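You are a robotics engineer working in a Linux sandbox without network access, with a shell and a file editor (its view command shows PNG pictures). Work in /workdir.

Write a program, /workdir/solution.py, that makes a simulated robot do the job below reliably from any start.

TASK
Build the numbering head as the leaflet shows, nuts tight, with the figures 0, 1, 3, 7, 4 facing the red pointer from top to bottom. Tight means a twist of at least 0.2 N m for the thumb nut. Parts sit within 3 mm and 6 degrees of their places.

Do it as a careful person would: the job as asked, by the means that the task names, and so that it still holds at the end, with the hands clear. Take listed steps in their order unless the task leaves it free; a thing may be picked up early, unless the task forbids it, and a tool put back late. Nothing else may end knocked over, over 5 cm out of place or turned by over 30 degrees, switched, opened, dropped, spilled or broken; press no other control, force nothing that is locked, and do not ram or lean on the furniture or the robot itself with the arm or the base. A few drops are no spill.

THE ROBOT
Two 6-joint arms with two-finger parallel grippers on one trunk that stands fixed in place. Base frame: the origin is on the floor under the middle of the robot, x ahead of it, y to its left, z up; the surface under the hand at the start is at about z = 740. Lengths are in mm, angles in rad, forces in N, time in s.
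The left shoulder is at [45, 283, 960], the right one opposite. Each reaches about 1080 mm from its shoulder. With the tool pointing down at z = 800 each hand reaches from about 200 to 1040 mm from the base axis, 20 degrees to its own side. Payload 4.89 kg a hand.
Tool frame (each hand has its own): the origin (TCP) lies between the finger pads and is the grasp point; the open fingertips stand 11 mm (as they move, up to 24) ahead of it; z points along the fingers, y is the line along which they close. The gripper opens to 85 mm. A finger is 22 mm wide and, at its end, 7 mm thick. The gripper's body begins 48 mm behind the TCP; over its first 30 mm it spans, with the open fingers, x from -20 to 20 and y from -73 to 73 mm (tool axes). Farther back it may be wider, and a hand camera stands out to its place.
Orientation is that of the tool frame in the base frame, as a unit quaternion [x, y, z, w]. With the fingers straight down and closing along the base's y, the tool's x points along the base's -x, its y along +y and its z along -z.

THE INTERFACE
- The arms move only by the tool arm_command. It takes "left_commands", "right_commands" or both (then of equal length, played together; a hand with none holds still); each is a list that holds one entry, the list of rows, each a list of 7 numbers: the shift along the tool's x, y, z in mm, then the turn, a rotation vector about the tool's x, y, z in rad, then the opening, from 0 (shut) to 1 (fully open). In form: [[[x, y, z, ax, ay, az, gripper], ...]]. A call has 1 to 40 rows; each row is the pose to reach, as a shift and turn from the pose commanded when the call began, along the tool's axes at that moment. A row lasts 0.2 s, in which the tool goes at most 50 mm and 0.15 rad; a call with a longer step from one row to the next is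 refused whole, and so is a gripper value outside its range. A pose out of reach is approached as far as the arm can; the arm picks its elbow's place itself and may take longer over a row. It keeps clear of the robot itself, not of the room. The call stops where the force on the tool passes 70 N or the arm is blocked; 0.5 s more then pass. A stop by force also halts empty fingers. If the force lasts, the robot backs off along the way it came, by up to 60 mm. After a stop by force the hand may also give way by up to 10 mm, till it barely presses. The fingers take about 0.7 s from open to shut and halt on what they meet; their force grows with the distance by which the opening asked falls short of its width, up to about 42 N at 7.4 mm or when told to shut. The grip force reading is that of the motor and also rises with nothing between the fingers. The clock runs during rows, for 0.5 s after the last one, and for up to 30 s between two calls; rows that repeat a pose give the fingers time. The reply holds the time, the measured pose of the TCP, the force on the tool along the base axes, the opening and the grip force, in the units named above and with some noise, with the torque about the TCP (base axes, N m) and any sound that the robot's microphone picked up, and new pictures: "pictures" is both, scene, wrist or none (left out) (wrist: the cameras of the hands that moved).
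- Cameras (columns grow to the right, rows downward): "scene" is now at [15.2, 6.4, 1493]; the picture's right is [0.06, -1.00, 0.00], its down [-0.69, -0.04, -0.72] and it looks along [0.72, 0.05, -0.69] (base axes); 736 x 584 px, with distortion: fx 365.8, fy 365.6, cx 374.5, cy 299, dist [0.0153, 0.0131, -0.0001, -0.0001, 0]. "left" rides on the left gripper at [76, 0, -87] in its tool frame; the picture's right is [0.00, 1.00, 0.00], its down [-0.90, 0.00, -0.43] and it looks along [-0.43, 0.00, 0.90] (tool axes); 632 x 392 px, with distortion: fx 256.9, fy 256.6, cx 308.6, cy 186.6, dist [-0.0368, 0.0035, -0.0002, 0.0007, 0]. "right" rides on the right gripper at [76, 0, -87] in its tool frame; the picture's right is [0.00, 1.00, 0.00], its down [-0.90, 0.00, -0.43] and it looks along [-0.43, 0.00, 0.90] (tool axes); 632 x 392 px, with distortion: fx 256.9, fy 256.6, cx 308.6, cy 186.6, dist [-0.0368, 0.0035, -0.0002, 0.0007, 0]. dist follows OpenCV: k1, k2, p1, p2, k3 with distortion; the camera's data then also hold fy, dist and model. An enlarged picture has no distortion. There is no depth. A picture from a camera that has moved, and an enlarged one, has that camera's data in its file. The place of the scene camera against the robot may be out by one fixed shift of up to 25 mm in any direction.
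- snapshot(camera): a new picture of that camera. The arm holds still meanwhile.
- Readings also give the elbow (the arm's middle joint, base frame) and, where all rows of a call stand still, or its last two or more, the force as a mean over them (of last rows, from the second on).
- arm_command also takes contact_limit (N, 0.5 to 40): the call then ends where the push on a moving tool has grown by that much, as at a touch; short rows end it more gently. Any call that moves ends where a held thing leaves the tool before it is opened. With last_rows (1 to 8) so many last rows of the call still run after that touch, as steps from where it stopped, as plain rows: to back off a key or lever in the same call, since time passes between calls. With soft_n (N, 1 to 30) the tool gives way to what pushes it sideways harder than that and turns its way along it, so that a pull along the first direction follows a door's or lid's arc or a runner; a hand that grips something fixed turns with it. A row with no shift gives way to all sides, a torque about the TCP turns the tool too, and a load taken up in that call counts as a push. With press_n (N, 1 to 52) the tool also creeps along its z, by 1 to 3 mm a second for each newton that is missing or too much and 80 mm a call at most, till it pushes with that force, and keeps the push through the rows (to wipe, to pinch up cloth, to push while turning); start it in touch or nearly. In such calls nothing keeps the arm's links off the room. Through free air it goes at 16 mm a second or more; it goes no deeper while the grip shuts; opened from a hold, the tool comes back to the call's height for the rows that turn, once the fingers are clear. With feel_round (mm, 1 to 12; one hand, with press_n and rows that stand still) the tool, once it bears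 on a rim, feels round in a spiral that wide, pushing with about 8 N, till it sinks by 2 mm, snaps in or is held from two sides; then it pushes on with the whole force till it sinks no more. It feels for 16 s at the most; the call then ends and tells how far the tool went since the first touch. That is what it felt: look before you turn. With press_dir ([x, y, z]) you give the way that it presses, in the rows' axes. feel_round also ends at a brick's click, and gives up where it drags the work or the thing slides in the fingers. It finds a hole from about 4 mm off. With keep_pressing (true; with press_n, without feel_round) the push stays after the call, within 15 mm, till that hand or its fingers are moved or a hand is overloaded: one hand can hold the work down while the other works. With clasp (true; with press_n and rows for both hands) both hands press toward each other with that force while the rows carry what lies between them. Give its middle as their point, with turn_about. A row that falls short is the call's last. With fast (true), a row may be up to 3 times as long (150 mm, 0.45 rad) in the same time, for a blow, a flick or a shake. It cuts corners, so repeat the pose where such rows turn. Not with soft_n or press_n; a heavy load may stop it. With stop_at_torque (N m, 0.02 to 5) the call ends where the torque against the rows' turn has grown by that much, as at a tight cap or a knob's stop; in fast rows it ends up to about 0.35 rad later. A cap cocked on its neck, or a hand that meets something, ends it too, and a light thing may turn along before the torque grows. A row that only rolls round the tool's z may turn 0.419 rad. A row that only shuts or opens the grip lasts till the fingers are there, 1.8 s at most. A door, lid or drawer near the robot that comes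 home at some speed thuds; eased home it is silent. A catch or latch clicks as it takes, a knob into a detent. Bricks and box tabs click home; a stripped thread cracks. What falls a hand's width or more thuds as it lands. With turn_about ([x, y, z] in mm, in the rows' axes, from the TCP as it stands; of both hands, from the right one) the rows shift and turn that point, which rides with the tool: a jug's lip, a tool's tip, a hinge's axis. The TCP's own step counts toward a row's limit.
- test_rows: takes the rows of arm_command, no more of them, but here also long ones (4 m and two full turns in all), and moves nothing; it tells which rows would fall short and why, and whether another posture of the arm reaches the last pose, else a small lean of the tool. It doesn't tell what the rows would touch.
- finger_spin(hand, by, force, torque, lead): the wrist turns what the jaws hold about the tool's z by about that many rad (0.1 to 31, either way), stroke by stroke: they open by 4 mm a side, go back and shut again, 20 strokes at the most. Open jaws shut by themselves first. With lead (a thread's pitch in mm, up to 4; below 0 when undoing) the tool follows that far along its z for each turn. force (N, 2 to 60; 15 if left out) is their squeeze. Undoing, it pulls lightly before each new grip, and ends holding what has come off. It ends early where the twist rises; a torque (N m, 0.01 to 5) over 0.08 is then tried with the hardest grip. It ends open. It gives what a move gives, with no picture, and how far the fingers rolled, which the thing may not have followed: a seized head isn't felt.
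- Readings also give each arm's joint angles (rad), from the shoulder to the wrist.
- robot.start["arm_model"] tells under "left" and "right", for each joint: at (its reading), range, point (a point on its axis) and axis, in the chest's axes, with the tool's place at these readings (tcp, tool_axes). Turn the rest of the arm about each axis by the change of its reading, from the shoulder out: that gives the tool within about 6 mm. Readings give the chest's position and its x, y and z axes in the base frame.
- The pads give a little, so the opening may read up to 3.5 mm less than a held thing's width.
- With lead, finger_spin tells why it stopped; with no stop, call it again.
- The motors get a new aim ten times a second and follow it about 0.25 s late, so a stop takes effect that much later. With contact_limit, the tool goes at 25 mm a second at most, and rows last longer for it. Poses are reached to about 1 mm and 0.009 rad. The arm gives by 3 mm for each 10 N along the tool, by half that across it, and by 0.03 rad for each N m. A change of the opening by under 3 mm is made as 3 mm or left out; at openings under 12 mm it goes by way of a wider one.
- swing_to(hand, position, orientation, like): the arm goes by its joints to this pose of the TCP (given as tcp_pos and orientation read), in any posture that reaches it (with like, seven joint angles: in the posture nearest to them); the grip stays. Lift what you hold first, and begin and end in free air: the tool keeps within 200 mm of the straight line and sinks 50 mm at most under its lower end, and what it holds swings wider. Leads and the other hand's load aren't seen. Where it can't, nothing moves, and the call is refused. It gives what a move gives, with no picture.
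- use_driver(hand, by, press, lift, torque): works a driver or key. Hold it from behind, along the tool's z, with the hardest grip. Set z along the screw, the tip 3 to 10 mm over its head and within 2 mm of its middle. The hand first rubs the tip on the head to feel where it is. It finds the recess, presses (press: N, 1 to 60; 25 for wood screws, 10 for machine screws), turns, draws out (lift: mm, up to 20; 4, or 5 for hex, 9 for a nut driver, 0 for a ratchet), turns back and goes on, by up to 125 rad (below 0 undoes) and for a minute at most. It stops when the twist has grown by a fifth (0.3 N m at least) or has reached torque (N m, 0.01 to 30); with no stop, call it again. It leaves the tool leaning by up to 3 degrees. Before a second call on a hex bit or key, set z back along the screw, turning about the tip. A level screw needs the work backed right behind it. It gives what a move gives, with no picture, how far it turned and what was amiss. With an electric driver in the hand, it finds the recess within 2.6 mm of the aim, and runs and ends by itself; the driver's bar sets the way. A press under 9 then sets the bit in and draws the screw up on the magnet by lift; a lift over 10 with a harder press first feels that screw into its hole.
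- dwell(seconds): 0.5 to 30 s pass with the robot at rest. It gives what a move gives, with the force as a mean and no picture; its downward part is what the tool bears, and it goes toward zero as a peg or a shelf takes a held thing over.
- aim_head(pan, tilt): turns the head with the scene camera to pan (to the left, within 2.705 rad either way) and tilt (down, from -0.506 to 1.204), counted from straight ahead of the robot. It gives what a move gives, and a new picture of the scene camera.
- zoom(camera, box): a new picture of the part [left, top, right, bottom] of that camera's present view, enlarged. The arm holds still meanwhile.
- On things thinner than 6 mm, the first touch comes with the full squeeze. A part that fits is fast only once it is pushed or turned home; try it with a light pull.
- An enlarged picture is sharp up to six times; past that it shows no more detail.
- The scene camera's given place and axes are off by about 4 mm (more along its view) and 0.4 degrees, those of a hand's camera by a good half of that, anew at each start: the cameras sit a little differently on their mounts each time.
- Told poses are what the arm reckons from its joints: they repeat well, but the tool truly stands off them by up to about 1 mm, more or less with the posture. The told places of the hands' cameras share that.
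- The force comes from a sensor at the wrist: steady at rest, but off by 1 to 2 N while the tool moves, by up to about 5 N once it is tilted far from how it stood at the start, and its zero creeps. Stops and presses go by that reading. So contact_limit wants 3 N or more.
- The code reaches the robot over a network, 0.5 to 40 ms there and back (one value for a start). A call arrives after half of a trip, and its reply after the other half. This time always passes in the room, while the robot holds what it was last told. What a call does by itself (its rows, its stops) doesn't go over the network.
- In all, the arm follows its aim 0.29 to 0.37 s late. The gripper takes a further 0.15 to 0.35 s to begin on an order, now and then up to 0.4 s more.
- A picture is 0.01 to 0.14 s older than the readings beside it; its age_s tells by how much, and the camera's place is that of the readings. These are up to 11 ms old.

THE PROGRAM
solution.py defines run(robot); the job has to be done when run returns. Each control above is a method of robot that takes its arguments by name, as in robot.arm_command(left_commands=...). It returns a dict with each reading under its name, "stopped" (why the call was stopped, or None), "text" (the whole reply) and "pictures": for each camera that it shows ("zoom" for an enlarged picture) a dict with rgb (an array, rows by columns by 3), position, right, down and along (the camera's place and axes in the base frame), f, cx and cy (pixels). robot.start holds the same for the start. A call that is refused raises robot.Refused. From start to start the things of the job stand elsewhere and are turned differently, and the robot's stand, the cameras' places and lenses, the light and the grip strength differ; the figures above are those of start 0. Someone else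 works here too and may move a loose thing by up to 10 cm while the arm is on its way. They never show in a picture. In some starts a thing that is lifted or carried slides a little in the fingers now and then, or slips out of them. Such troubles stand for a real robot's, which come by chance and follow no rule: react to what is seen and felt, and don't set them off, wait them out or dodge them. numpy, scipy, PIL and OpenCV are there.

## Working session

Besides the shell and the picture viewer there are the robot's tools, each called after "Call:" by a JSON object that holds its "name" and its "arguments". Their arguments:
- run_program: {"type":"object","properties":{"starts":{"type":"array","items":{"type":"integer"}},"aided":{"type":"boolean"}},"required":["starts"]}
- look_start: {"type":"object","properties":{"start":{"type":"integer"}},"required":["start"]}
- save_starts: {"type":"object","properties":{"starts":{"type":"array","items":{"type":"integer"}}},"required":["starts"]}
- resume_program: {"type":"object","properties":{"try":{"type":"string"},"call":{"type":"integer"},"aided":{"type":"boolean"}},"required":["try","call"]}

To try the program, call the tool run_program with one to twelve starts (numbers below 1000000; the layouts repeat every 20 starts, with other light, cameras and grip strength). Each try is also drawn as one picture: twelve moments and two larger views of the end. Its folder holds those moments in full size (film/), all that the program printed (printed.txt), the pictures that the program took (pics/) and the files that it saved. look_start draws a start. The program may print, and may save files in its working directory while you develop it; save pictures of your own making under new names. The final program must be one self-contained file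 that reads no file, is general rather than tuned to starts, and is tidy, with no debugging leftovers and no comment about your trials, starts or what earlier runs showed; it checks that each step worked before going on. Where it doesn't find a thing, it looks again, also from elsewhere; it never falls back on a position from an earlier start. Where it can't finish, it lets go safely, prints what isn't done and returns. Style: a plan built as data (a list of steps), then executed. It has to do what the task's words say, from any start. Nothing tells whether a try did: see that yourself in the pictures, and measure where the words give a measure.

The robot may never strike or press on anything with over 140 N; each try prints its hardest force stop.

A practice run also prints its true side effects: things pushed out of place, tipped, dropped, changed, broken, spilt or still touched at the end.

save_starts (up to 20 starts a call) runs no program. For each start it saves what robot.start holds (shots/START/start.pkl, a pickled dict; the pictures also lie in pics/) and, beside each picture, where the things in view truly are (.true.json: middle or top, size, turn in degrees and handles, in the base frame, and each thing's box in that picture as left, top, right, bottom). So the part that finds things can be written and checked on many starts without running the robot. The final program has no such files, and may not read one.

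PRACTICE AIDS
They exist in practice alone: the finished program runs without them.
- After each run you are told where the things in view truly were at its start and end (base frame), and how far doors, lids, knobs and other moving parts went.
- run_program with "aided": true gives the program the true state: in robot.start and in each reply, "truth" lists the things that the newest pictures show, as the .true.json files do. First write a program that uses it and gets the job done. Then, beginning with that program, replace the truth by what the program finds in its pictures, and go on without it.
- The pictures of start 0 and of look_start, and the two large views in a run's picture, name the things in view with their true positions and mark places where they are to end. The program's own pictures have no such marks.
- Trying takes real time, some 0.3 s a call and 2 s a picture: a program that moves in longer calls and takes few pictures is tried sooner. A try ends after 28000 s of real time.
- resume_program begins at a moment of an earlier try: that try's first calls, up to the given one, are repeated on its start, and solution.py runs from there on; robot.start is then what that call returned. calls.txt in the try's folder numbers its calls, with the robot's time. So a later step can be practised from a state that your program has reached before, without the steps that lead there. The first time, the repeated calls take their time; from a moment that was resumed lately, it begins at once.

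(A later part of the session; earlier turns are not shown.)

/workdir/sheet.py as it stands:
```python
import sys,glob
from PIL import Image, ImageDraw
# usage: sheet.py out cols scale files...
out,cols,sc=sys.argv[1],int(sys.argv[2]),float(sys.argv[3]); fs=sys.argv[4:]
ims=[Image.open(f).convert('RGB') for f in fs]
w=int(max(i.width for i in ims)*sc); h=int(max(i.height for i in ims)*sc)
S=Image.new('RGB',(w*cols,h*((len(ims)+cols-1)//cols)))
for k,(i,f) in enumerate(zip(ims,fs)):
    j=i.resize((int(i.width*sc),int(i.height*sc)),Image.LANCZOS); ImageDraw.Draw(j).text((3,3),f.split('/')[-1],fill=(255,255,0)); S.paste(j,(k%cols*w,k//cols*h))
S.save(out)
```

```bash
cd /workdir && python3 sheet.py /tmp/a.jpg 3 1.0 runs/034_start5/fit_185_part.jpg runs/034_start5/fit_187_part.jpg runs/034_start5/fit_280_part.jpg runs/034_start9/fit_339_part.jpg runs/034_start9/fit_348_part.jpg runs/034_start5/fit_249_part.jpg; cat dev/p4_vision.py
```

```text
# ---------------------------------------------------------------- measuring in pictures

USUAL_BRIGHTNESS, MOST_GAIN = 85.0, 3.0


class View:
    """A camera without distortion; axes holds its right, down and along as columns, gain lifts edges in dim places."""

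    def __init__(self, picture, eye=None, axes=None):
        self.rgb = picture["rgb"]
        self.eye = np.array(picture["position"] if eye is None else eye, float)
        self.axes = camera_axes(picture) if axes is None else axes
        self.f, self.middle = picture["f"], np.array([picture["cx"], picture["cy"]])
        self.size = np.array(self.rgb.shape[1::-1])
        self.cover = np.zeros(self.rgb.shape[:2], np.float32)
        self.smooth = cv2.GaussianBlur(self.rgb.astype(np.float32), (0, 0), 1.0)
        self.gain = np.clip(USUAL_BRIGHTNESS / cv2.blur(self.smooth.mean(axis=2) + 5, (41, 41)), 1, MOST_GAIN)

    def project(self, points):
        seen = (points - self.eye) @ self.axes
        return self.middle + self.f * seen[..., :2] / np.maximum(seen[..., 2:], 1.0)

    def box_round(self, points):
        """The zoom box that holds the points."""
        pixels = np.clip(self.project(points), 0, self.size)
        low = np.minimum(np.floor(pixels.min(axis=0)), self.size - 24)
        return [int(v) for v in (*low, *np.maximum(np.ceil(pixels.max(axis=0)), low + 24))]

    def hide(self, points):
        """Leaves out of all measuring what lies behind the convex body with these corners."""
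        pixels = np.clip(self.project(points), -2e4, 2e4).astype(np.int32)
        body = cv2.fillConvexPoly(np.zeros_like(self.cover), cv2.convexHull(pixels), float(points[:, 2].max()))
        self.cover = np.maximum(self.cover, cv2.dilate(body, np.ones((5, 5))))

    def shows(self, points):
        pixels = self.project(points)
        inside = np.all((pixels >= 2) & (pixels < self.size - 3), axis=-1)
        return inside & (points[..., 2] > sample(self.cover, pixels, cv2.INTER_NEAREST))

    def edge_maps(self, blur, count=8):
        """For each of count directions, how clearly there is an edge across it."""
        image = cv2.GaussianBlur(self.smooth, (0, 0), blur)
        gx, gy = (cv2.Sobel(image, -1, dx, 1 - dx) * (self.gain[..., None] * blur / 8) for dx in (1, 0))
        xx, xy, yy = (np.sum(a * b, axis=2) for a, b in ((gx, gx), (gx, gy), (gy, gy)))
        maps = []
        for angle in np.arange(count) * np.pi / count:
            c, s = np.cos(angle), np.sin(angle)
            across = np.maximum(c * c * xx + 2 * c * s * xy + s * s * yy, 0)
            maps.append(np.sqrt(across) * across / (xx + yy + 1e-3) / (np.sqrt(xx + yy) + 12))
        return np.array(maps, np.float32)


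def camera_axes(picture):
    return Rotation.from_matrix(np.column_stack([picture[k] for k in ("right", "down", "along")])).as_matrix()


def sample(image, pixels, how=cv2.INTER_LINEAR):
    flat = pixels.reshape(-1, pixels.shape[-2], 2).astype(np.float32)
    return cv2.remap(image, flat, None, how).reshape(pixels.shape[:-1] + image.shape[2:])


def seen_edges(view, thing):
    """The thing's edge points in space, their pixels and the edge normals in the picture."""
    eye = thing.local(view.eye)
    points, along = thing.shape.edges(eye)
    crosswise = abs(along @ unit(eye)) < 0.97
    points, along = points[crosswise], along[crosswise]
    pixels = view.project(thing.place(points))
    tangent = unit(view.project(thing.place(points + 0.1 * along)) - pixels + 1e-9)
    return thing.place(points), pixels, tangent[:, ::-1] * [1, -1]


def search(view, guesses, span, plane, keep):
    """Slides each guess by up to span in a plane; returns those that lie best on edges."""
    plane = np.eye(3)[:2] if plane is None else plane
    pixel = norm(guesses[0].centre - view.eye) / view.f
    step = max(span / 20, 2.5 * pixel)
    maps = view.edge_maps(round(0.7 * step / pixel))
    ticks = np.arange(-np.ceil(span / step), np.ceil(span / step) + 1) * step
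    shifts = np.stack(np.meshgrid(ticks, ticks), axis=-1) @ plane
    peaks = []
    for guess in guesses:
        points, _, normals = seen_edges(view, guess)
        way = np.round(np.arctan2(normals[:, 1], normals[:, 0]) / np.pi * len(maps)).astype(int) % len(maps)
        points = points + shifts[:, :, None]
        column, row = np.moveaxis(np.clip(np.round(view.project(points)), 0, view.size - 1).astype(int), -1, 0)
        score = np.where(view.shows(points), maps[way, row, column], 0.15).mean(axis=-1)
        for i, j in zip(*np.nonzero(score >= cv2.dilate(score, np.ones((3, 3))))):
            peaks.append((score[i, j], Thing(guess.shape, guess.centre + shifts[i, j], guess.axes)))
    return [thing for _, thing in sorted(peaks, key=lambda peak: -peak[0])[:keep]], step / pixel


def edge_offsets(view, pixels, normals, window):
    """How far along each normal the nearest clear edge lies, and how clear it is."""
    offsets = np.arange(-window - 1.5, window + 1.6, 0.5)
    line = pixels[:, None] + offsets[:, None] * normals[:, None]
    aside = normals[:, None, ::-1] * [1, -1]
    profile = sum(sample(view.smooth, line + k * aside) for k in (-2, 0, 2)) / 3
    slope = norm(profile[:, 2:] - profile[:, :-2], axis=-1) * sample(view.gain, pixels[:, None])
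    before, here, after = slope[:, :-2], slope[:, 1:-1], slope[:, 2:]
    offsets = offsets[2:-2]
    clearness = np.where((here >= before) & (here > after), here ** 2 / (here ** 2 + 16), 0)
    best = np.argmax(clearness * here ** 0.3 * np.exp(-(offsets / window) ** 2), axis=1)
    before, here, after, clearness = (a[np.arange(len(best)), best] for a in (before, here, after, clearness))
    between = np.clip(0.5 * (before - after) / np.minimum(before - 2 * here + after, -1e-6), -0.5, 0.5)
    return offsets[best] + 0.5 * between, clearness


def refine(view, guess, slack, frame, window):
    """Fits a thing to the picture's edges; returns it and the share of its edges that agree.

    slack tells how far it may be expected to shift along and turn about the frame's axes.
    """
    thing, state = guess, np.zeros(6)
    for window in np.geomspace(max(window, 4.0), 2.0, 7):
        points, pixels, normals = seen_edges(view, thing)
        shown = view.shows(points)
        if shown.sum() < 30:
            return thing, 0.0
        points, pixels, normals = points[shown], pixels[shown], normals[shown]
        offsets, clearness = edge_offsets(view, pixels, normals, window)
        moves = [*frame.T, *(np.cross(axis, points - thing.centre) for axis in frame.T)]
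        slopes = np.column_stack([np.sum((view.project(points + 1e-3 * move) - pixels) * normals, axis=1)
                                  for move in moves]) * 1e3
        change = np.zeros(6)
        for _ in range(4):
            weight = clearness / (1 + ((offsets - slopes @ change) / (0.4 * window)) ** 2) ** 2
            weighted = slopes.T * weight * 2 / window
            change = np.linalg.solve(weighted @ slopes + np.diag(slack ** -2.0),
                                     weighted @ offsets - state / slack ** 2)
        state += change
        thing = Thing(guess.shape, guess.centre + frame @ state[:3], turn(frame @ state[3:]) @ guess.axes)
    return thing, float(np.mean(clearness * np.exp(-((offsets - slopes @ change) / 1.2) ** 2)))


def measure(view, guesses, span, slack, frame=np.eye(3), plane=None, likely=lambda thing: 1.0):
    """The best fit near any of the guesses, and the share of its edges that agree, times how likely it is."""
    starts, window = search(view, guesses, span, plane, keep=4 + len(guesses) // 15)
    fits = [refine(view, start, np.array(slack, float), frame, 2 * window) for start in starts]
    return max(((thing, quality * likely(thing)) for thing, quality in fits), key=lambda fit: fit[1])


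def drawn_figures():
    """The figures 0 to 9 as they are printed on a disc, 4 pixels to the mm."""
    cells = np.zeros((10, 40, 30), np.float32)
    for figure, cell in enumerate(cells):
        page = cv2.putText(np.zeros((150, 150), np.uint8), str(figure), (20, 120), cv2.FONT_HERSHEY_SIMPLEX, 4, 1, 15)
        left, top, width, height = cv2.boundingRect(page)
        half = 6 if figure == 1 else 11
        cell[4:36, 15 - half:15 + half] = cv2.resize(page[top:top + height, left:left + width], (2 * half, 32))
        cell[:] = cv2.GaussianBlur(cell, (0, 0), 1.5)
    return cells.reshape(10, -1)


FIGURES = drawn_figures()
FIGURE_STEP = np.pi / 5


def figure_cells(view, disc):
    """The brightness all over the ten places on the disc's top where figures stand, and which of them are seen."""
    out, aside = np.meshgrid(17.5 + (np.arange(40) - 19.5) / 4, (np.arange(30) - 14.5) / 4, indexing="ij")
    cell = np.column_stack([out.ravel(), aside.ravel(), np.full(out.size, DISC.height / 2)])
    points = np.array([disc.place(cell @ turn(k * FIGURE_STEP * UP).T) for k in range(10)])
    return sample(view.smooth, view.project(points)).sum(axis=2), view.shows(points).all(axis=1)


def read_disc(view, disc):
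    """The disc with its x turned to the figure 0, or None if its figures can't be made out."""
    cells, shown = figure_cells(view, disc)
    if shown.sum() < 4:
        return None
    ink, drawn = (unit(values - values.mean(axis=1, keepdims=True) + 1e-6) for values in (-cells, FIGURES))
    scores = np.array([np.sum(ink * np.roll(drawn, k, axis=0), axis=1)[shown].mean() for k in range(10)])
    second, best = np.argsort(scores)[-2:]
    note("read", scores[best], scores[best] - scores[second], np.median((cells.std(axis=1) / cells.mean(axis=1))[shown]))
    if scores[best] - scores[second] < 0.1:
        return None
    return Thing(DISC, disc.centre, disc.axes @ turn(best * FIGURE_STEP * UP))


def figures_on_top(view, disc):
    """The disc with its z to the side that bears the figures, as far as this view tells."""
    facing = unit(view.eye - disc.centre) @ disc.axes[:, 2]
    seen = disc if facing > 0 else overturned(disc)
    cells, shown = figure_cells(view, seen)
    if abs(facing) < 0.3 or shown.sum() < 4:
        return disc
    if np.median((cells.std(axis=1) / cells.mean(axis=1))[shown]) < 0.04:
        return overturned(seen)
    return read_disc(view, seen) or seen
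```

View /tmp/a.jpg

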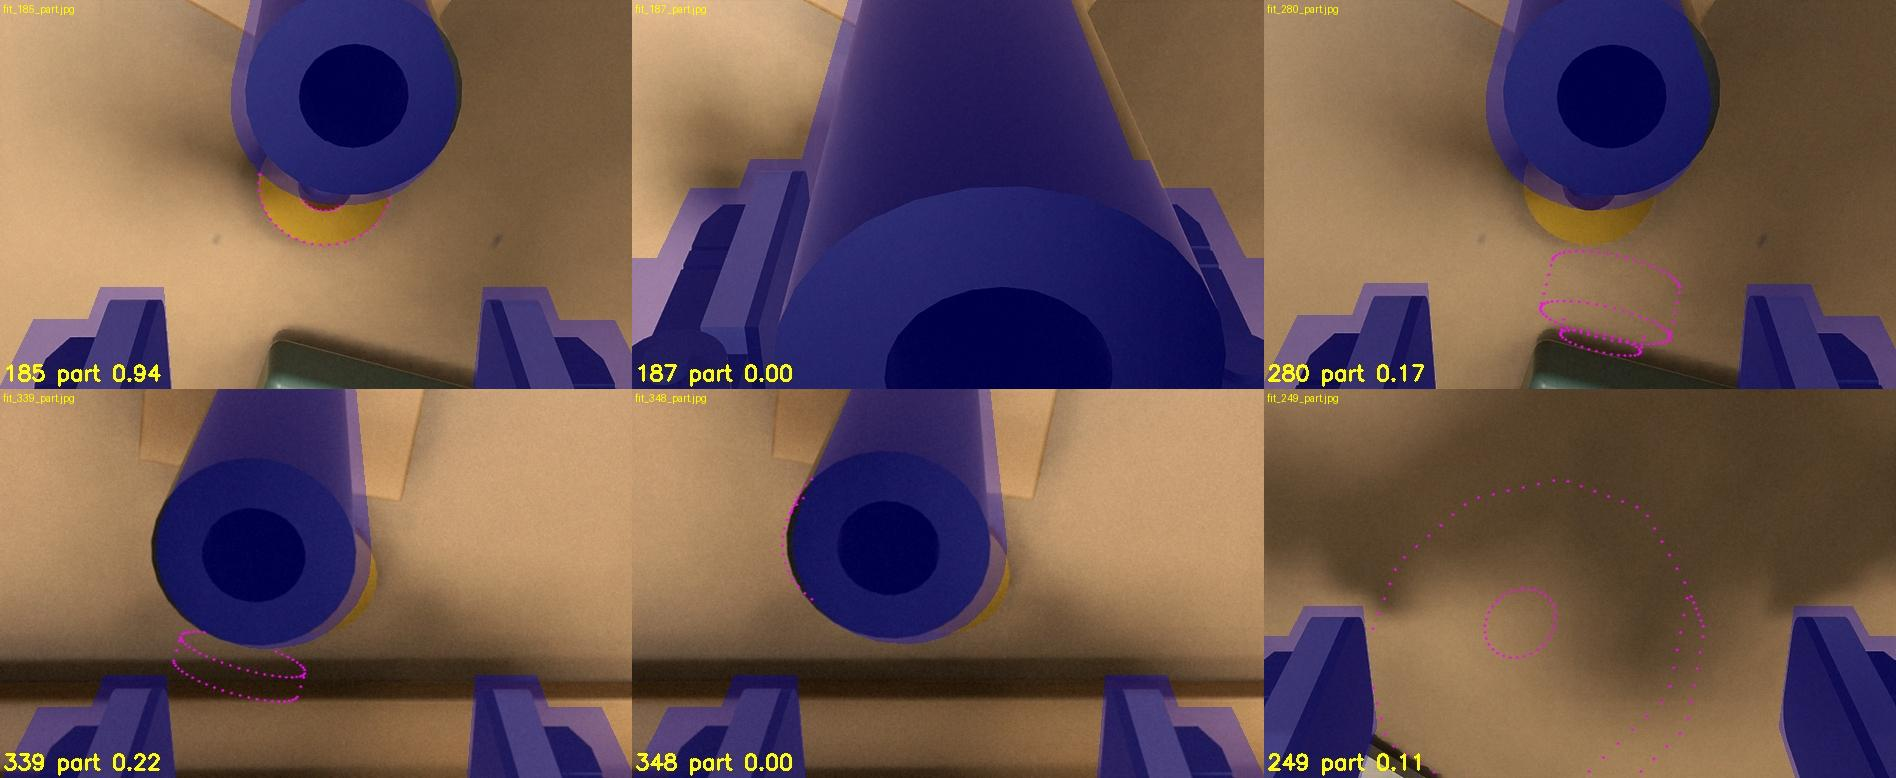

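```bash
cd /workdir && cat dev/p6_arm.py
```

```text
# ---------------------------------------------------------------- the arms

FULL_OPENING = 85.0
PAD_HALF_WIDTH = 11.0
EYE_IN_TOOL = np.array([75.6, 0.0, -86.6])
TOOL_LENGTH, WRIST_LENGTH, WRIST_OFFSET, LINK_RADIUS, HAND_RADIUS = 242.0, 100.0, 134.0, 55.0, 75.0
STRETCH, ROLL = 806.0, 2.95
ROW_SHIFT, ROW_TURN, ROWS_A_CALL = 25.0, 0.12, 25
TOUCH_FORCE = 6.0
SMALLEST_VIEW = 32.0


def fingertip(opening):
    """How far the fingertips stand ahead of the TCP."""
    return np.interp(opening, [17, 25, 36, 46, 59, 72, 85], [24, 23.6, 22.8, 21.5, 18.9, 15.5, 11])


def gripper_boxes(opening):
    """Lowest and highest corners of boxes that hold the gripper's half with y > 0."""
    tip, pad = fingertip(opening), opening / 2
    return np.array([[[-PAD_HALF_WIDTH, pad, tip - 8], [PAD_HALF_WIDTH, pad + 8, tip]],
                     [[-PAD_HALF_WIDTH, pad, tip - 36], [PAD_HALF_WIDTH, pad + 15, tip - 8]],
                     [[-20, pad, -78], [20, pad + 31, tip - 36]],
                     [[-20, 8, -55], [20, pad + 8, tip - 40]],
                     [[-15, pad, -48], [15, pad / 2 + 49, -30]],
                     [[-20, 0, -97], [20, 69, -48]],
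                     [[-40, 0, -TOOL_LENGTH], [40, 45, -78]],
                     [[38, 0, -125], [98, 25, -78]],
                     [[-63, 0, -135], [-38, 30, -75]]])


def box_corners(boxes):
    return np.stack([boxes[:, choice, range(3)] for choice in np.ndindex(2, 2, 2)], axis=1)


def underside(pose, opening, held=None):
    """The height of the lowest point of the gripper and of what it holds."""
    points = box_corners(gripper_boxes(opening)).reshape(-1, 3)
    if held is not None:
        points = np.vstack([points, held.corners()])
    return pose[2] + np.min(points @ tool_axes(pose)[2])


def line(start, end):
    """Poses a row apart, up to end."""
    way = end - start
    rows = int(max(norm(way[:3]) / ROW_SHIFT, norm(way[3:]) / ROW_TURN)) + 1
    return list(np.linspace(start, end, rows + 1)[1:])


def path_through(poses):
    return [pose for start, end in zip(poses, poses[1:]) if norm(end - start) > 1e-6 for pose in line(start, end)]


def in_tool(thing, pose):
    axes = tool_axes(pose)
    return Thing(thing.shape, (thing.centre - pose[:3]) @ axes, axes.T @ thing.axes)


class Controls:
    """The robot's controls, with the latest readings."""

    def __init__(self, robot):
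        self.robot, self.readings = robot, robot.start

    def call(self, control, **arguments):
        try:
            reply = getattr(self.robot, control)(**arguments)
        except self.robot.Refused as refusal:
            raise Trouble(f"{control} was refused: {refusal}") from refusal
        if "left_tcp_pos" in reply:
            self.readings = reply
        return reply

    def zoom(self, camera, whole, points):
        return self.call("zoom", camera=camera, box=whole.box_round(points))["pictures"]["zoom"]


class Arm:
    def __init__(self, controls, side):
        start = controls.robot.start
        self.controls, self.side, self.sign = controls, side, 1 if side == "left" else -1
        self.shoulder = np.add(start["chest position"], start["arm_model"][side]["point"][0])
        self.lens = start["pictures"][side]
        self.eye, self.camera_axes = EYE_IN_TOOL, self.axes.T @ camera_axes(self.lens)
        self.home = np.array([480.0, self.sign * 300.0, 1330.0, 0.0, 0.0])
        self.bound = np.inf
        self.asked_opening = FULL_OPENING
        self.held = None

    def reading(self, name):
        return self.controls.readings[f"{self.side}_{name}"]

    @property
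    def position(self):
        return np.array(self.reading("tcp_pos"))

    @property
    def axes(self):
        return Rotation.from_quat(self.reading("orientation")).as_matrix()

    @property
    def opening(self):
        return float(self.reading("opening"))

    @property
    def pose(self):
        axes = self.axes
        yaw = bearing(axes[:, 1]) - np.pi / 2
        return self.unwound(np.array([*self.position, yaw, np.arctan2(axes[:, 2] @ heading(yaw), -axes[2, 2])]))

    @property
    def is_parked(self):
        return norm(self.position - self.drawn_in(self.home)[:3]) < 30

    def from_tool(self, thing):
        return Thing(thing.shape, self.position + self.axes @ thing.centre, self.axes @ thing.axes)

    def to_tool(self, thing):
        return Thing(thing.shape, (thing.centre - self.position) @ self.axes, self.axes.T @ thing.axes)

    # What the arm can reach, and how near it comes to things.

    def posture(self, pose):
        """The bearing of the arm's plane, the wrist's outer and inner joint, and the tool's roll."""
        axes = tool_axes(pose)
        outer = pose[:3] - TOOL_LENGTH * axes[:, 2]
        away = outer - self.shoulder
        swing = bearing(away) + self.sign * np.arcsin(min(1, WRIST_OFFSET / norm(away[:2])))
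        link = unit(np.cross(axes[:, 2], heading(swing + np.pi / 2)))
        return swing, outer, outer - WRIST_LENGTH * link, np.arctan2(link @ axes[:, 1], -link @ axes[:, 0])

    def unwound(self, pose):
        swing = self.posture(pose)[0]
        return np.array([*pose[:3], swing + wrap(pose[3] - swing), pose[4]])

    def shortfall(self, pose):
        swing, _, inner, _ = self.posture(pose)
        return np.hypot((inner - self.shoulder) @ heading(swing), inner[2] - self.shoulder[2]) - STRETCH

    def forearm_end(self, pose):
        swing, _, inner, _ = self.posture(pose)
        return inner + self.sign * WRIST_OFFSET * heading(swing + np.pi / 2)

    def overhang(self, pose):
        """How far the forearm is out past its bound by the table's end, beyond which there may be a wall."""
        return self.sign * self.forearm_end(pose)[1] - self.bound

    def reaches(self, pose, leeway=0.0):
        swing, _, _, roll = self.posture(pose)
        return (max(abs(roll), abs(wrap(pose[3] - swing))) <= ROLL + 0.04 * leeway
                and max(self.shortfall(pose), self.overhang(pose)) <= 3 * leeway)

    def drawn_in(self, pose, by=0.0):
        """The pose moved towards the shoulder by that much, and on till it is within reach and bounds."""
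        inward = heading(bearing(self.shoulder - pose[:3]))
        pose = shifted(pose, inward * by)
        for _ in range(4):
            too_far, too_wide = max(0.0, self.shortfall(pose)), max(0.0, self.overhang(pose))
            pose = shifted(pose, inward * too_far - [0, self.sign * too_wide, 0])
        return pose

    def gaps(self, pose, obstacles, opening, held=None):
        """How far the hand and forearm are from the table (but for the fingers), the parked hand and each obstacle."""
        axes, boxes = tool_axes(pose), gripper_boxes(opening)
        (_, outer, inner, _), forearm = self.posture(pose), self.forearm_end(pose)
        links = np.vstack([outer, inner, np.linspace(forearm, (3 * forearm + self.shoulder) / 4, 4)])
        from_parked = np.minimum(links - self.home[:3] * [1, -1, 1], [np.inf, np.inf, 0])
        gaps = [pose[2] + np.min(box_corners(boxes[2:]) @ axes[2]) - TABLE_Z,
                norm(from_parked, axis=1).min() - LINK_RADIUS - HAND_RADIUS]
        for points in obstacles:
            gap = 100.0
            local = (points - pose[:3]) @ axes
            local = local[np.sum((local + 70 * UP) ** 2, axis=1) < 185 ** 2]
            if len(local):
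                if held is not None:
                    gap = held.shape.gap_to(held.local(local))
                local[:, 1] = abs(local[:, 1])
                outside = np.maximum(np.maximum(boxes[:, None, 0] - local, local - boxes[:, None, 1]), 0)
                gap = min(gap, np.sqrt(np.sum(outside ** 2, axis=-1).min()))
            high = points[points[:, 2] > links[:, 2].min() - LINK_RADIUS - 30]
            if len(high):
                gap = min(gap, norm(high[:, None] - links, axis=-1).min() - LINK_RADIUS)
            gaps.append(gap)
        return np.array(gaps)

    # Moving and looking.

    def play(self, rows, **options):
        """Runs the rows; tells whether they were ended early, as the options asked."""
        rows = [[float(value) for value in (*row, self.asked_opening / FULL_OPENING)] for row in rows]
        stopped = self.controls.call("arm_command", **{f"{self.side}_commands": [rows]}, **options)["stopped"]
        if self.held is not None and ("left the tool" in (stopped or "") or self.opening < self.held.shape.width - 6):
            name, self.held = self.held.shape.name, None
            raise Trouble(f"the {name} slipped out of the fingers")
        if stopped and not options:
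            raise Trouble(f"the {self.side} arm was stopped: {stopped}")
        return bool(stopped)

    def follow(self, poses, **options):
        poses = [*poses, poses[-1]]
        for first in range(0, len(poses), ROWS_A_CALL):
            position, axes = self.position, self.axes
            rows = [[*((pose[:3] - position) @ axes), *Rotation.from_matrix(axes.T @ tool_axes(pose)).as_rotvec()]
                    for pose in poses[first:first + ROWS_A_CALL]]
            if self.play(rows, **options):
                return True
        if norm(self.position - poses[-1][:3]) > 6:
            raise Trouble(f"the {self.side} arm didn't get there")
        return False

    def go(self, pose):
        self.follow(line(self.pose, pose))

    def touch(self, pose, force=TOUCH_FORCE):
        """Goes slowly towards the pose; tells whether it met something on the way."""
        return self.follow(line(self.pose, pose), contact_limit=force)

    def press(self, shifts, force, **options):
        """Goes through the shifts while bearing straight down with that force."""
        self.play(np.pad(shifts @ self.axes, [(0, 0), (0, 3)]), press_n=force, press_dir=(-UP @ self.axes).tolist(),
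                  **options)

    def rise(self, height):
        self.go(self.drawn_in(shifted(self.pose, height * UP)))

    def set_opening(self, opening):
        if opening != self.asked_opening:
            self.asked_opening = opening
            self.play(np.zeros((2, 6)))

    def view(self, points, past_gripper=True):
        """An enlarged picture of the points from this hand's camera."""
        eye, axes = self.position + self.axes @ self.eye, self.axes @ self.camera_axes
        points = np.vstack([points, points.mean(axis=0) + at_height(circle(SMALLEST_VIEW, 4), 0) @ axes.T])
        view = View(self.controls.zoom(self.side, View(self.lens, eye, axes), points), eye, axes)
        if past_gripper:
            for corners in box_corners(gripper_boxes(self.opening)[:3]):
                for mirror in (1, -1):
                    view.hide(self.position + (corners * [1, mirror, 1]) @ self.axes.T)
            if self.held is not None:
                view.hide(self.from_tool(self.held).corners())
        return view
```

```bash
cd /workdir && for s in 18 16 11; do python3 dev/brief.py runs/034_start$s | cut -c1-800; done
```

```text
== runs/034_start18

0 t0 find the base : 
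27 t67 bring the base: 
27 t67 ring under 4: p.92 p.92 R(-0.0,0.00) g25.8 f1 <<36 let go on purpose>> p.87 p.80 R(1.6,0.00) g25.8 f1 h.79 d-0.2/0.4/0 drop75 s.71 z0.2 
60 t127 disc with 4: p.94 p.96 L(0.8,0.63) g46.9 f3 <<72 let go on purpose>> p.96 p.96 R(-0.8,0.63) g46.9 f-1 h.95 d0.2/-0.1/0 drop-0 s.80 z-0.2 y-0.1 
97 t205 ring under 7: p.93 p.92 R(-0.0,0.00) g25.8 f1 <<106 let go on purpose>> p.93 p.83 R(1.5,0.00) g25.8 f1 h.80 d-0.1/0.2/0 drop58 s.70 z-0.0 
131 t258 disc with 7: p.94 p.87 L(0.1,-0.16) g46.9 f1 <<144 let go on purpose>> p.92 p.94 L(-1.6,0.63) g46.9 f-1 h.92 d-0.0/-0.0/0 drop0 s.73 z0.2 y0.0 
170 t346 ring under 3: p.93 p.90 R(-0.0,0.00) g25.8 f1 <<183 let go on purpose>> p.92 p.86 R(1.5,0.00) g24.1 f1 h.76 d-0.2/0.2/0 drop39 s.70 z-0.1 
208 t411 disc with 3: p.85 p.85 L(0.8,-0.16) g46.9 f4 <<221 let go on purpose>> p.87 p.92 R(-1.5,0.00) g46.9 f1 h.88 d0.2/-0.1/0 drop35 s.74 z0.1 y-1.5 
246 t486 ring under 1: p.93 p.89 R(-0.0,0.00) g25.8 f1 <<255 let go on purpose>> ANY p.90 p.91 p.92 R(1.6,0.31) g25.8 f1 h.76 d-0.6/0.4/0 drop14 s.75 z-0.2 
287 t564 disc with 1: p.94 p.93 R(0.6,0.16) g46.9 f0 <<297 let go on purpose>> p.96 p.86 R(0.7,-0.31) g46.9 f5 <<313 no free way for the right hand>> REST p.89 p.93 R(0.2,0.00) g46.9 f0 h.86 d0.1/-0.1/0 drop-0 s.76 z-0.3 y-0.1 
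342 t670 ring under 0: p.90 p.89 R(-0.0,0.00) g25.8 f-1 <<352 let go on purpose>> ANY p.25 ANY p.46 ANY p.18 ANY p.41 ANY p.30 p.84 <<405 the spacer ring isn't where it was>> ANY p.22 ANY p.47 ANY p.30 ANY p.43 ANY p.45 ANY p.80 p.90 R(1.3,0.79)* g24.1 f-0 REST p.89 p.92 R(2.1,-0.47) g24.1 f-1 h.74 d-1.2/0.7/5 drop9 s.74 z-0.2 
486 t1085 disc with 0: ANY p.42 ANY p.32 <<493 the figure disc isn't where it was>> p.95 p.96 L(-0.0,0.63) g46.9 f0 <<509 let go on purpose>> ANY p.79 <<519 no way to get at the figure disc>> ANY p.73 <<529 no way to get at the figure disc>> p.72 <<538 no way to get at the figure disc>> ANY p.73 <<547 no way to get at the figure disc>> p.75 <<556 no way to get at the figure disc>>
== runs/034_start16

0 t0 find the base : 
29 t70 bring the base: 
29 t70 ring under 4: p.90 p.90 R(0.1,0.00) g25.9 f1 <<39 let go on purpose>> p.89 p.90 R(0.6,0.00) g25.6 f0 h.71 d-0.4/0.8/0 drop76 s.71 z0.7 
65 t140 disc with 4: p.93 p.94 R(1.2,0.63) g46.8 f1 <<75 let go on purpose>> p.89 p.96 L(0.3,-0.63) g46.8 f-1 h.96 d-0.2/0.1/0 drop0 s.80 z0.7 y0.0 
99 t214 ring under 7: p.91 p.90 R(0.1,0.00) g25.9 f0 <<111 let go on purpose>> p.90 p.87 R(0.1,0.00) g25.9 f-0 h.72 d-0.7/0.7/1 drop27 s.67 z-0.4 
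137 t286 disc with 7: p.87 p.90 R(0.6,0.00) g46.8 f-0 <<146 let go on purpose>> ANY p.88 p.83 L(0.6,-0.16) g49.2 f0 h.84 d-0.0/0.2/0 drop54 s.76 z0.4 y2.0 
172 t357 ring under 3: p.81 p.82 R(1.9,0.00) g25.6 f-0 <<185 let go on purpose>> ANY p.49 ANY p.75 p.89 p.83 L(1.2,-0.79) g24.4 f-0 <<213 the spacer ring slipped out of the fingers>> b.20 p.89 ANY p.79 p.87 R(0.6,0.31) g25.6 f-1 h.78 d0.4/-0.4/2 drop6 s.72 z0.7 
248 t539 disc with 3: p.86 p.84 L(-0.4,-0.16) g46.8 f-1 <<262 let go on purpose>> p.86 p.91 L(-1.2,0.16) g46.8 f-1 h.83 d0.1/0.1/0 drop1 s.70 z0.2 y0.3 
287 t612 ring under 1: p.89 p.87 R(0.1,0.00) g25.9 f-0 <<299 let go on purpose>> p.88 p.87 R(0.1,0.00) g25.9 f-0 h.74 d-0.7/0.7/1 drop5 s.71 z-0.2 
324 t679 disc with 1: p.83 p.88 L(-0.1,0.00) g46.8 f-1 <<336 let go on purpose>> p.87 p.89 R(-0.1,0.00) g46.8 f-1 h.76 d-0.1/0.2/-0 drop0 s.70 z0.2 y-0.1 
361 t746 ring under 0: p.90 p.88 R(0.1,0.00) g25.9 f-1 <<370 let go on purpose>> p.89 p.88 R(0.1,0.00) g25.9 f-0 h.73 d-0.6/0.9/1 drop6 s.72 z-0.1 
395 t802 disc with 0: p.83 p.88 L(-0.1,0.00) g46.8 f-2 <<408 let go on purpose>> p.83 p.89 L(0.3,0.00) g46.8 f-1 h.71 d0.0/-0.0/0 drop0 s.73 z0.3 y0.0 
433 t870 sleeve: p.93 p.95 R(0.0,0.16) g17.6 f-0 <<445 let go on purpose>> ANY p.66 ANY p.42 ANY p.82 p.80 R(2.0,0.00)* g16.3 f-0 REST p.64 p.76 R(2.0,-0.79) g16.3 f-1 h.72 d-0.5/0.2/2 drop-0 s.80 z-1.2 
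492 t998 check the top : s.88 z-0.1 y0.4 
494 t998 top cheek: p.74 p.64 p.74 L(-1.3,0.47) g25.9 f-1 <<514 let go on purpose>> p.78 p.74 L(-1.2,0.47) g25.9 f-1 h.67 d-0.2/0.3/0 drop0 s.62 z-0.9 s.66 z-0.8 
540 t1085 rear nut: ANY p.32 <<546 the thumb nut isn't where it was>> p.81 p.80 R(0.3,0.16) g25.6 f-0 <<562 let go on purpose>> p.81 p.78 R(0.8,0.16) g25.2 f-0 b.62 h.67 d-0.5/0.0/1 drop-1 s.76 z-0.2 
587 t1178 tighten the re: <<587 the nut is out of reach>> <<594 the nut is out of reach>> <<598 the nut is out of reach>> <<602 the nut is out of reach>> <<606 the nut is out of reach>> <<610 the nut is out of reach>> <<614 the nut is out of reach>>
== runs/034_start11

0 t0 find the base : b.63 
27 t68 bring the base: 
27 t68 ring under 4: p.92 p.89 R(-0.0,0.00) g25.9 f0 <<37 let go on purpose>> p.88 p.89 R(1.1,0.00) g25.9 f1 h.77 d-0.4/0.2/-0 drop75 s.71 z0.9 
63 t135 disc with 4: p.94 p.98 p.97 L(1.0,-0.63) g46.8 f0 <<77 let go on purpose>> p.82 p.82 L(2.5,0.16) g46.8 f1 h.87 d-0.0/-0.0/0 drop39 s.74 z1.9 y-0.8 
102 t216 ring under 7: p.91 p.87 R(-0.0,0.00) g25.9 f1 <<115 let go on purpose>> p.89 p.90 R(-0.0,0.00) g24.8 f1 h.68 d-0.8/0.6/0 drop22 s.70 z0.1 
141 t285 disc with 7: p.83 p.83 L(-1.0,-0.16) g46.8 f1 <<154 let go on purpose>> p.83 p.85 L(-0.5,-0.16) g46.8 f2 h.70 d-0.3/-0.1/0 drop21 b.64 s.67 z2.1 y-0.2 
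179 t360 ring under 3: p.90 p.86 R(0.0,0.00) g25.9 f0 <<192 let go on purpose>> p.89 p.86 R(1.3,0.00) g25.2 f0 h.71 d-0.1/0.6/-0 drop38 s.66 z-0.6 
218 t427 disc with 3: p.87 p.93 L(-1.1,0.00) g46.8 f0 <<231 let go on purpose>> p.84 p.93 L(0.7,0.00) g46.8 f1 h.80 d0.0/0.3/-0 drop5 s.69 z1.7 y3.4 L(0.7,0.00) g46.8 f1 s.82 z2.1 y0.3 
266 t517 ring under 1: p.87 p.87 R(-0.0,0.16) g25.9 f1 <<279 let go on purpose>> p.90 p.97 R(-1.8,-0.79) g24.8 f-1 h.80 d0.5/1.2/-1 drop33 FELT-1 s.72 z0.2 
308 t608 disc with 1: p.85 p.89 L(0.1,0.00) g46.8 f0 <<321 let go on purpose>> p.85 p.92 L(0.2,0.00) g46.8 f1 h.80 d-0.3/-0.0/0 drop2 s.72 z1.8 y-0.1 
346 t674 ring under 0: p.89 p.87 R(-0.0,0.31) g25.9 f-0 <<359 let go on purpose>> p.88 p.90 p.84 R(2.3,0.00) g25.2 f0 h.69 d-0.3/0.7/0 drop-0 s.71 z-0.9 
396 t784 disc with 0: p.81 p.88 L(-1.8,0.00) g46.8 f0 <<409 let go on purpose>> p.81 p.88 L(-1.8,0.00) g46.8 f1 h.84 d-0.2/0.1/0 drop2 s.75 z1.9 y-0.2 
435 t856 sleeve: p.93 p.91 L(-0.3,0.31) g16.6 f0 <<445 let go on purpose>> ANY p.42 ANY p.42 ANY p.46 ANY p.33 <<469 the distance sleeve isn't where it was>> ANY p.42 ANY p.63 ANY p.68 p.68 p.93 R(3.2,-0.79) g16.6 f-2 h.72 d-0.3/-0.1/0 drop58 s.81 z-1.2 
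523 t1139 check the top : s.89 z0.2 y-0.4 
525 t1139 top cheek: p.78 ANY p.25 <<530 the top cheek isn't where it was>> p.78 p.70 p.76 R(0.0,0.16) g25.9 f0 <<551 let go on purpose>> p.82 p.79 R(1.6,0.16) g25.9 f-0 <<568 the top cheek slipped out of the fingers>> ANY p.72 p.74 R(-1.1,0.16) g26.6 f1 h.67 d-0.1/-0.3/-0 drop14 FELT14 drop14 FELT14 h.70 d-0.1/-0.7/-0 drop14 FELT14 drop14 FELT14 h.68 d-0.3/-0.8/-1 drop14 FELT14 drop14 FELT14 <<615 the top cheek doesn't go over its post>> REST p.76 p.81 p.82 L(-0.0,0.00) g25.9 f0 <<637 the top cheek slipped out of the fingers>> p.77 p.78 p.79 L(0.0,0.00) g25.9 f0 h.78 d-0.8/0.5/0 drop0 s.62 z0.8 
664 t1424 rear nut: p.84 p.82 L(-0.0,0.00) g25.6 f1 <<674 let go on purpose>> p.85 p.84 R(0.0,0.00) g24.8 f0 h.64 d-0.2/0.3/1 drop-1 s.82 z-0.6 
700 t1475 tighten the re: b.64 s.71 z6.9 spin16 spin16 spin4 spin0 s.81 z0.2 
715 t1670 front nut: p.73 p.73 R(-0.5,0.31) g24.1 f1 <<727 let go on purpose>> ANY p.52 p.85 R(2.1,-0.79)* g24.1 f2 REST ANY p.32 <<750 the thumb nut isn't where it was>> p.83 p.81 R(-0.0,0.00) g24.8 f1 h.63 d-0.6/0.4/1 drop-1 s.71 z-0.9 
774 t1790 tighten the fr: s.21 z2.5 s.75 z7.3 spin16 spin16 spin5 s.66 z1.3 
788 t1973 take the hands:
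```

```bash
cd /workdir && for s in 0 2 7; do python3 dev/brief.py runs/034_start$s | cut -c1-700 | tail -n 5; done; echo; awk '$1>=346 && $1<=396' runs/034_start11/log.txt | cut -c1-260
```

```text
63 t129 disc with 4: p.96 p.98 R(2.4,-0.63) g46.8 f1 <<73 let go on purpose>> p.88 p.97 L(0.1,-0.63) g46.8 f3 h.94 d0.0/0.1/0 drop0 s.74 z0.4 y0.1 
98 t210 ring under 7: p.87 p.86 R(0.0,0.00) g26.0 f1 <<111 let go on purpose>> p.88 p.90 R(-1.3,-0.47) g24.1 f3 h.71 d-0.5/1.2/4 drop56 s.72 z0.7 
136 t277 disc with 7: p.86 p.93 R(0.2,0.16) g46.8 f0 <<146 let go on purpose>> p.80 p.81 L(-1.2,-0.16) g46.8 f2 h.87 d0.1/0.8/-4 drop19 s.72 z0.4 y0.1 
171 t346 ring under 3: p.86 p.84 R(0.0,0.00) g26.0 f0 <<184 let go on purpose>> p.93 p.85 R(-1.5,0.00) g26.0 f1 h.72 d-0.2/0.8/1 drop41 s.72 z-0.3 
209 t411 disc with 3: p.82 p.89 L(0.1,0.00) g46.8 f1 <<222 let go on purpose>> ANY p.56 p.85 p.88 R(-0.4,0.00) g46.8 f1 h.92 d0.4/0.1/0 drop19 s.20 z2.4 y-12.6 s.73 z19.5 y-0.3 R(-0.4,0.00) g46.8 f1 drop19 s.23 z1.2 y-14.9 s.72 z19.2 y0.2 R(-0.4,0.00) g46.8 f1 drop19 s.23 z3.7 y-15.0 s.72 z18.8 y0.1 <<278 the figure disc doesn't sit right>> b.62 b.62 s.26 z2.0 y-0.7 s.76 z18.9 y-0.1 R(-0.4,0.00) g46.8 f1 drop18 s.23 z1.6 y-15.9 s.73 z18.7 y0.1 R(-0.4,0.00) g46.8 f2 drop19 s.25 z-1.5 y14.5 s.73 z18.4 y-0.2 <<311 the figure disc doesn't sit right>> b.62 b.62 s.23 z1.8 y-12.5 s.74 z18.3 y-0.3 R(-0.4,0.00) g46.8 f0 drop18 s.24 z-1.5 y15.0 s.73 z18.7 y-0.4 R(-0.4,0.00) g46.8 f1 drop18 s.25 z1.3 y
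94 t198 ring under 7: p.90 p.89 R(0.1,0.00) g25.9 f1 <<106 let go on purpose>> ANY p.40 ANY p.25 ANY p.35 ANY p.39 p.87 p.87 p.86 p.82 p.82 p.78 ANY p.42 ANY p.21 ANY p.37 ANY p.34 p.90 p.87 R(0.1,0.00) g25.9 f0 h.71 d-0.2/0.4/1 drop60 s.72 z-0.4 
188 t423 disc with 7: p.90 p.94 R(0.4,0.16) g46.7 f-0 <<198 let go on purpose>> p.93 p.92 L(-0.6,0.16) g46.7 f0 h.91 d-0.1/0.1/-0 drop18 s.73 z0.2 y0.4 
223 t488 ring under 3: ANY p.17 ANY p.20 ANY p.38 ANY p.41 p.88 p.86 p.87 p.81 p.81 p.79 ANY p.18 ANY p.16 ANY p.38 ANY p.42 ANY p.40 <<286 the spacer ring isn't where it was>> ANY p.18 ANY p.30 ANY p.42 ANY p.41 <<305 the spacer ring isn't where it was>> ANY p.17 ANY p.16 ANY p.41 ANY p.43 p.90 p.88 R(0.1,0.00) g25.9 f0 <<332 let go on purpose>> ANY p.19 ANY p.15 ANY p.36 p.91 p.92 <<353 no way to get at the spacer ring>> p.88 p.87 R(0.1,0.00) g25.9 f0 h.72 d-0.3/0.3/0 drop12 s.67 z0.2 
377 t877 disc with 3: p.88 p.90 L(2.9,-0.31) g46.7 f0 <<391 let go on purpose>> p.91 p.86 L(-2.0,-0.16) g46.7 f0 h.88 d0.2/-0.1/-0 drop3 s.74 z0.4 y-0.2 
416 t953 ring under 1: p.89 <<421 no way to get at the spacer ring>> ANY p.45 ANY p.15 ANY p.37 p.90 p.86 p.81 p.81 p.79 ANY p.46 ANY p.27 ANY p.38 p.90 p.91 <<481 no way to get at the spacer ring>> p.86 p.82 ANY p.51 ANY p.45 ANY p.42 <<500 the spacer ring isn't where it was>> p.86 p.81 ANY p.45 ANY p.48 ANY p.20 ANY p.35 p.90 p.87 p.82 p.80 p.79 ANY p.47 ANY p.15 ANY p.37 p.90 p.91 <<566 no way to get at the spacer ring>> p.87 p.82 ANY p.48 ANY p.43 ANY p.16 ANY p.39 p.90 p.86 p.80 p.81 p.80 ANY p.42 ANY p.21 ANY p.38 p.90 p.91 <<632 no way to get at the spacer ring>> ANY p.44 ANY p.16 ANY p.39 p.91 p.86 p.80 p.82 p.80 ANY p.46 ANY p.16 ANY p.37 p.90 p.91 <<692 no way to get at the spacer 
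295 t604 ring under 1: p.89 p.88 R(0.1,0.31) g26.0 f2 <<308 let go on purpose>> p.91 p.91 R(1.1,0.47) g24.1 f3 h.62 d-0.8/-0.1/0 drop10 s.73 z-0.1 
334 t672 disc with 1: p.85 p.90 L(0.3,0.00) g46.8 f-0 <<347 let go on purpose>> ANY p.84 p.80 L(-1.9,0.31) g49.3 f0 h.89 d-0.0/-0.2/-0 drop1 s.84 z-0.1 y-0.3 
371 t744 ring under 0: p.88 p.89 R(0.1,0.16) g26.0 f1 <<384 let go on purpose>> p.91 p.92 R(-0.2,0.47) g26.0 f2 h.85 d-0.2/0.1/0 drop2 s.78 z-0.3 
410 t812 disc with 0: p.86 p.91 L(-0.2,0.00) g46.8 f-0 <<423 let go on purpose>> p.85 p.91 L(0.2,0.00) g46.8 f-0 h.79 d0.1/-0.1/-0 drop0 s.77 z0.2 y-0.1 
448 t879 sleeve: p.93 p.94 L(0.3,0.16) g16.5 f-0 <<458 let go on purpose>> ANY p.53 ANY p.52 ANY p.39 <<476 the distance sleeve isn't where it was>> ANY p.52 ANY p.50 ANY p.39 <<494 the distance sleeve isn't where it was>> ANY p.57 p.65 p.74 p.63 p.62 p.63 p.62 p.66 p.65 p.65 <<573 the distance sleeve can't be taken>> ANY p.54 ANY p.51 ANY p.41 <<589 the distance sleeve isn't where it was>> ANY p.53 ANY p.52 ANY p.41 <<607 the distance sleeve isn't where it was>> ANY p.60 p.65 p.75 p.62 p.68 p.64 p.63 p.66 p.63 p.65 <<686 the distance sleeve can't be taken>>

346 t674 seat disc[816.4   44.78 825.34] y-39.0 a[ 0.2 -0.2] 0.72 disc[816.87  44.5  823.5 ] y-38.9 a[0. 0.]
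346 t674 read 0.78400105 0.32824087 0.38670987
346 t674 STEP put on the ring under figure 0
346 t674 grasp right [1006.81 -188.55  776.44   -0.01    0.31] 44 True
352 t690 part ring[1011.2  -186.38  758.09] y-1.4 a[0. 0.] 0.89
352 t690 grasp right [1009.99 -186.35  776.12   -0.02    0.31] 44 True
354 t692 part ring[1011.22 -186.44  758.29] y-1.5 a[0. 0.] 0.87
354 t692 grasp right [1009.86 -186.41  776.27   -0.03    0.31] 44 True
356 t696 grip [-0.46 -0.39 -0.27] 25.90 [-0.5, -2.1, -0.1]
358 t701 DROP spacer ring 14 18 [870.93   5.11 914.79  -0.02   0.32]
359 t703 TROUBLE let go on purpose
366 t712 base base[804.04  44.5  748.98] y-2.6 a[ 0.1 -0.4] 0.77
366 t712 survey base[804.04  44.5  748.98] y-2.6 a[ 0.1 -0.4] leaflet[1062.81  118.    872.16] y0.0 a[-50.8   0. ] board[ 888.11 -185.46  744.  ] y-0.5 a[0. 0.] disc[803.36 143.8  746.5 ] y22.0 a[0. 0.] nut[ 732.61 -108.66  747.  ] y-0.2 a[0. 0.] ring[875.68 -
370 t725 part ring[876.7  -35.83 742.38] y-0.5 a[0. 0.] 0.88
370 t725 drag right [866.21 -48.79 768.42  -2.09  -0.9 ] [-38.97 -22.5    0.  ]
375 t747 drawn [-37.61 -22.51  -0.12] [2.3, -0.9, 4.1]
380 t760 part ring[838.49 -59.04 742.18] y-0.5 a[0. 0.] 0.90
380 t760 grasp right [838.49 -59.04 765.33   2.35   0.  ] 44 True
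383 t768 part ring[838.5  -57.74 741.98] y-1.1 a[0. 0.] 0.84
383 t768 grasp right [838.5  -57.74 765.33   2.34   0.  ] 44 True
385 t771 grip [-0.2  -0.16  0.27] 25.20 [-1.1, -0.9, 0.1]
388 t776 base base[804.27  44.48 748.96] y-2.4 a[-0.1  0.2] 0.86
389 t776 held ring[-0.3  -0.06 24.36] y-44.8 a[ 0.2 -0.1] 0.69 ring[-0.02  0.   23.62] y-44.8 a[ 0.1 -0. ]
391 t779 over [-0.3  -0.01 45.34]
392 t781 lowered 829.84 [ 0.   -0.11 -0.16] [-0.5, -0.8, 0.4]
395 t784 base base[804.17  44.45 748.84] y-2.3 a[-0.2  0.2] 0.78
396 t784 seat ring[817.4   44.71 831.64] y-3.0 a[ 0.3 -0.1] 0.71 ring[817.81  44.3  832.5 ] y-2.3 a[0. 0.]
396 t784 STEP put on the disc with figure 0
396 t784 grasp left [803.36 143.8  763.14  -1.81   0.  ] 64.80 True
```

```bash
cd /workdir && ls runs/034_start11/*seat*.jpg | tail -12; awk '$1>=396 && $1<=436' runs/034_start11/log.txt | cut -c1-200 | grep -v grasp; python3 sheet.py /tmp/a.jpg 3 1.0 runs/034_start11/fit_346_seat.jpg runs/034_start11/fit_396_seat.jpg runs/034_start11/fit_435_seat.jpg runs/034_start11/fit_523_seat.jpg runs/034_start11/fit_525_seat.jpg runs/034_start11/fit_664_seat.jpg
```

```text
runs/034_start11/fit_396_seat.jpg
runs/034_start11/fit_435_seat.jpg
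runs/034_start11/fit_523_seat.jpg
runs/034_start11/fit_525_seat.jpg
runs/034_start11/fit_664_seat.jpg
runs/034_start11/fit_700_seat.jpg
runs/034_start11/fit_706_seat.jpg
runs/034_start11/fit_715_seat.jpg
runs/034_start11/fit_774_seat.jpg
runs/034_start11/fit_780_seat.jpg
runs/034_start11/fit_781_seat.jpg
runs/034_start11/fit_788_seat.jpg
396 t784 seat ring[817.4   44.71 831.64] y-3.0 a[ 0.3 -0.1] 0.71 ring[817.81  44.3  832.5 ] y-2.3 a[0. 0.]
396 t784 STEP put on the disc with figure 0
402 t800 read 0.82035196 0.32864463 0.34071404
402 t800 part disc[803.03 143.51 748.53] y128.6 a[0. 0.] 0.81
404 t802 read 0.7966231 0.31638414 0.38410392
404 t802 part disc[802.82 143.65 748.16] y128.7 a[0. 0.] 0.88
406 t805 grip [-0.42  0.45  0.76] 46.80 [-0.3, -0.7, 0.4]
408 t810 DROP figure disc 13 43 [802.32 138.76 825.32  -0.43   0.  ]
409 t812 TROUBLE let go on purpose
415 t819 base base[804.11  44.49 749.02] y-2.6 a[-0.  -0.4] 0.76
415 t819 survey base[804.11  44.49 749.02] y-2.6 a[-0.  -0.4] leaflet[1062.81  118.    872.16] y0.0 a[-50.8   0. ] board[ 888.11 -185.46  744.  ] y-0.5 a[0. 0.] disc[804.32 139.39 746.5 ] y16.6 a[0. 0
419 t832 read 0.82443845 0.33568305 0.35294458
419 t832 part disc[804.15 139.53 748.46] y-157.7 a[0. 0.] 0.81
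421 t834 read 0.80088794 0.3226259 0.38723624
421 t834 part disc[803.47 139.85 748.51] y-157.6 a[0. 0.] 0.88
423 t838 grip [ 0.63 -0.25 -0.04] 46.80 [0.2, -0.3, 1.0]
427 t848 base base[802.12  45.3  750.31] y-2.8 a[ 0.2 -0.1] 0.73
428 t848 held disc[-0.14  0.17 14.7 ] y-125.7 a[0.1 0. ] 0.84 disc[ 0.09  0.   14.59] y-125.8 a[0.  0.2]
430 t850 over [-0.68  0.64 39.3 ]
431 t853 stopped arm_command stopped in row 3 (left hand): the force on the tool changed by as much
431 t853 lowered 836.70 [0.02 0.14 1.7 ] [0.7, -0.5, 1.6]
434 t856 base base[802.48  45.38 750.56] y-2.8 a[ 0.2 -0.1] 0.71
435 t856 seat disc[816.54  44.63 843.37] y-3.0 a[ 0.2 -0. ] 0.75 disc[816.9   44.39 841.5 ] y-2.8 a[0. 0.]
435 t856 read 0.7970586 0.3314921 0.3922162
435 t856 STEP put on the sleeve
```

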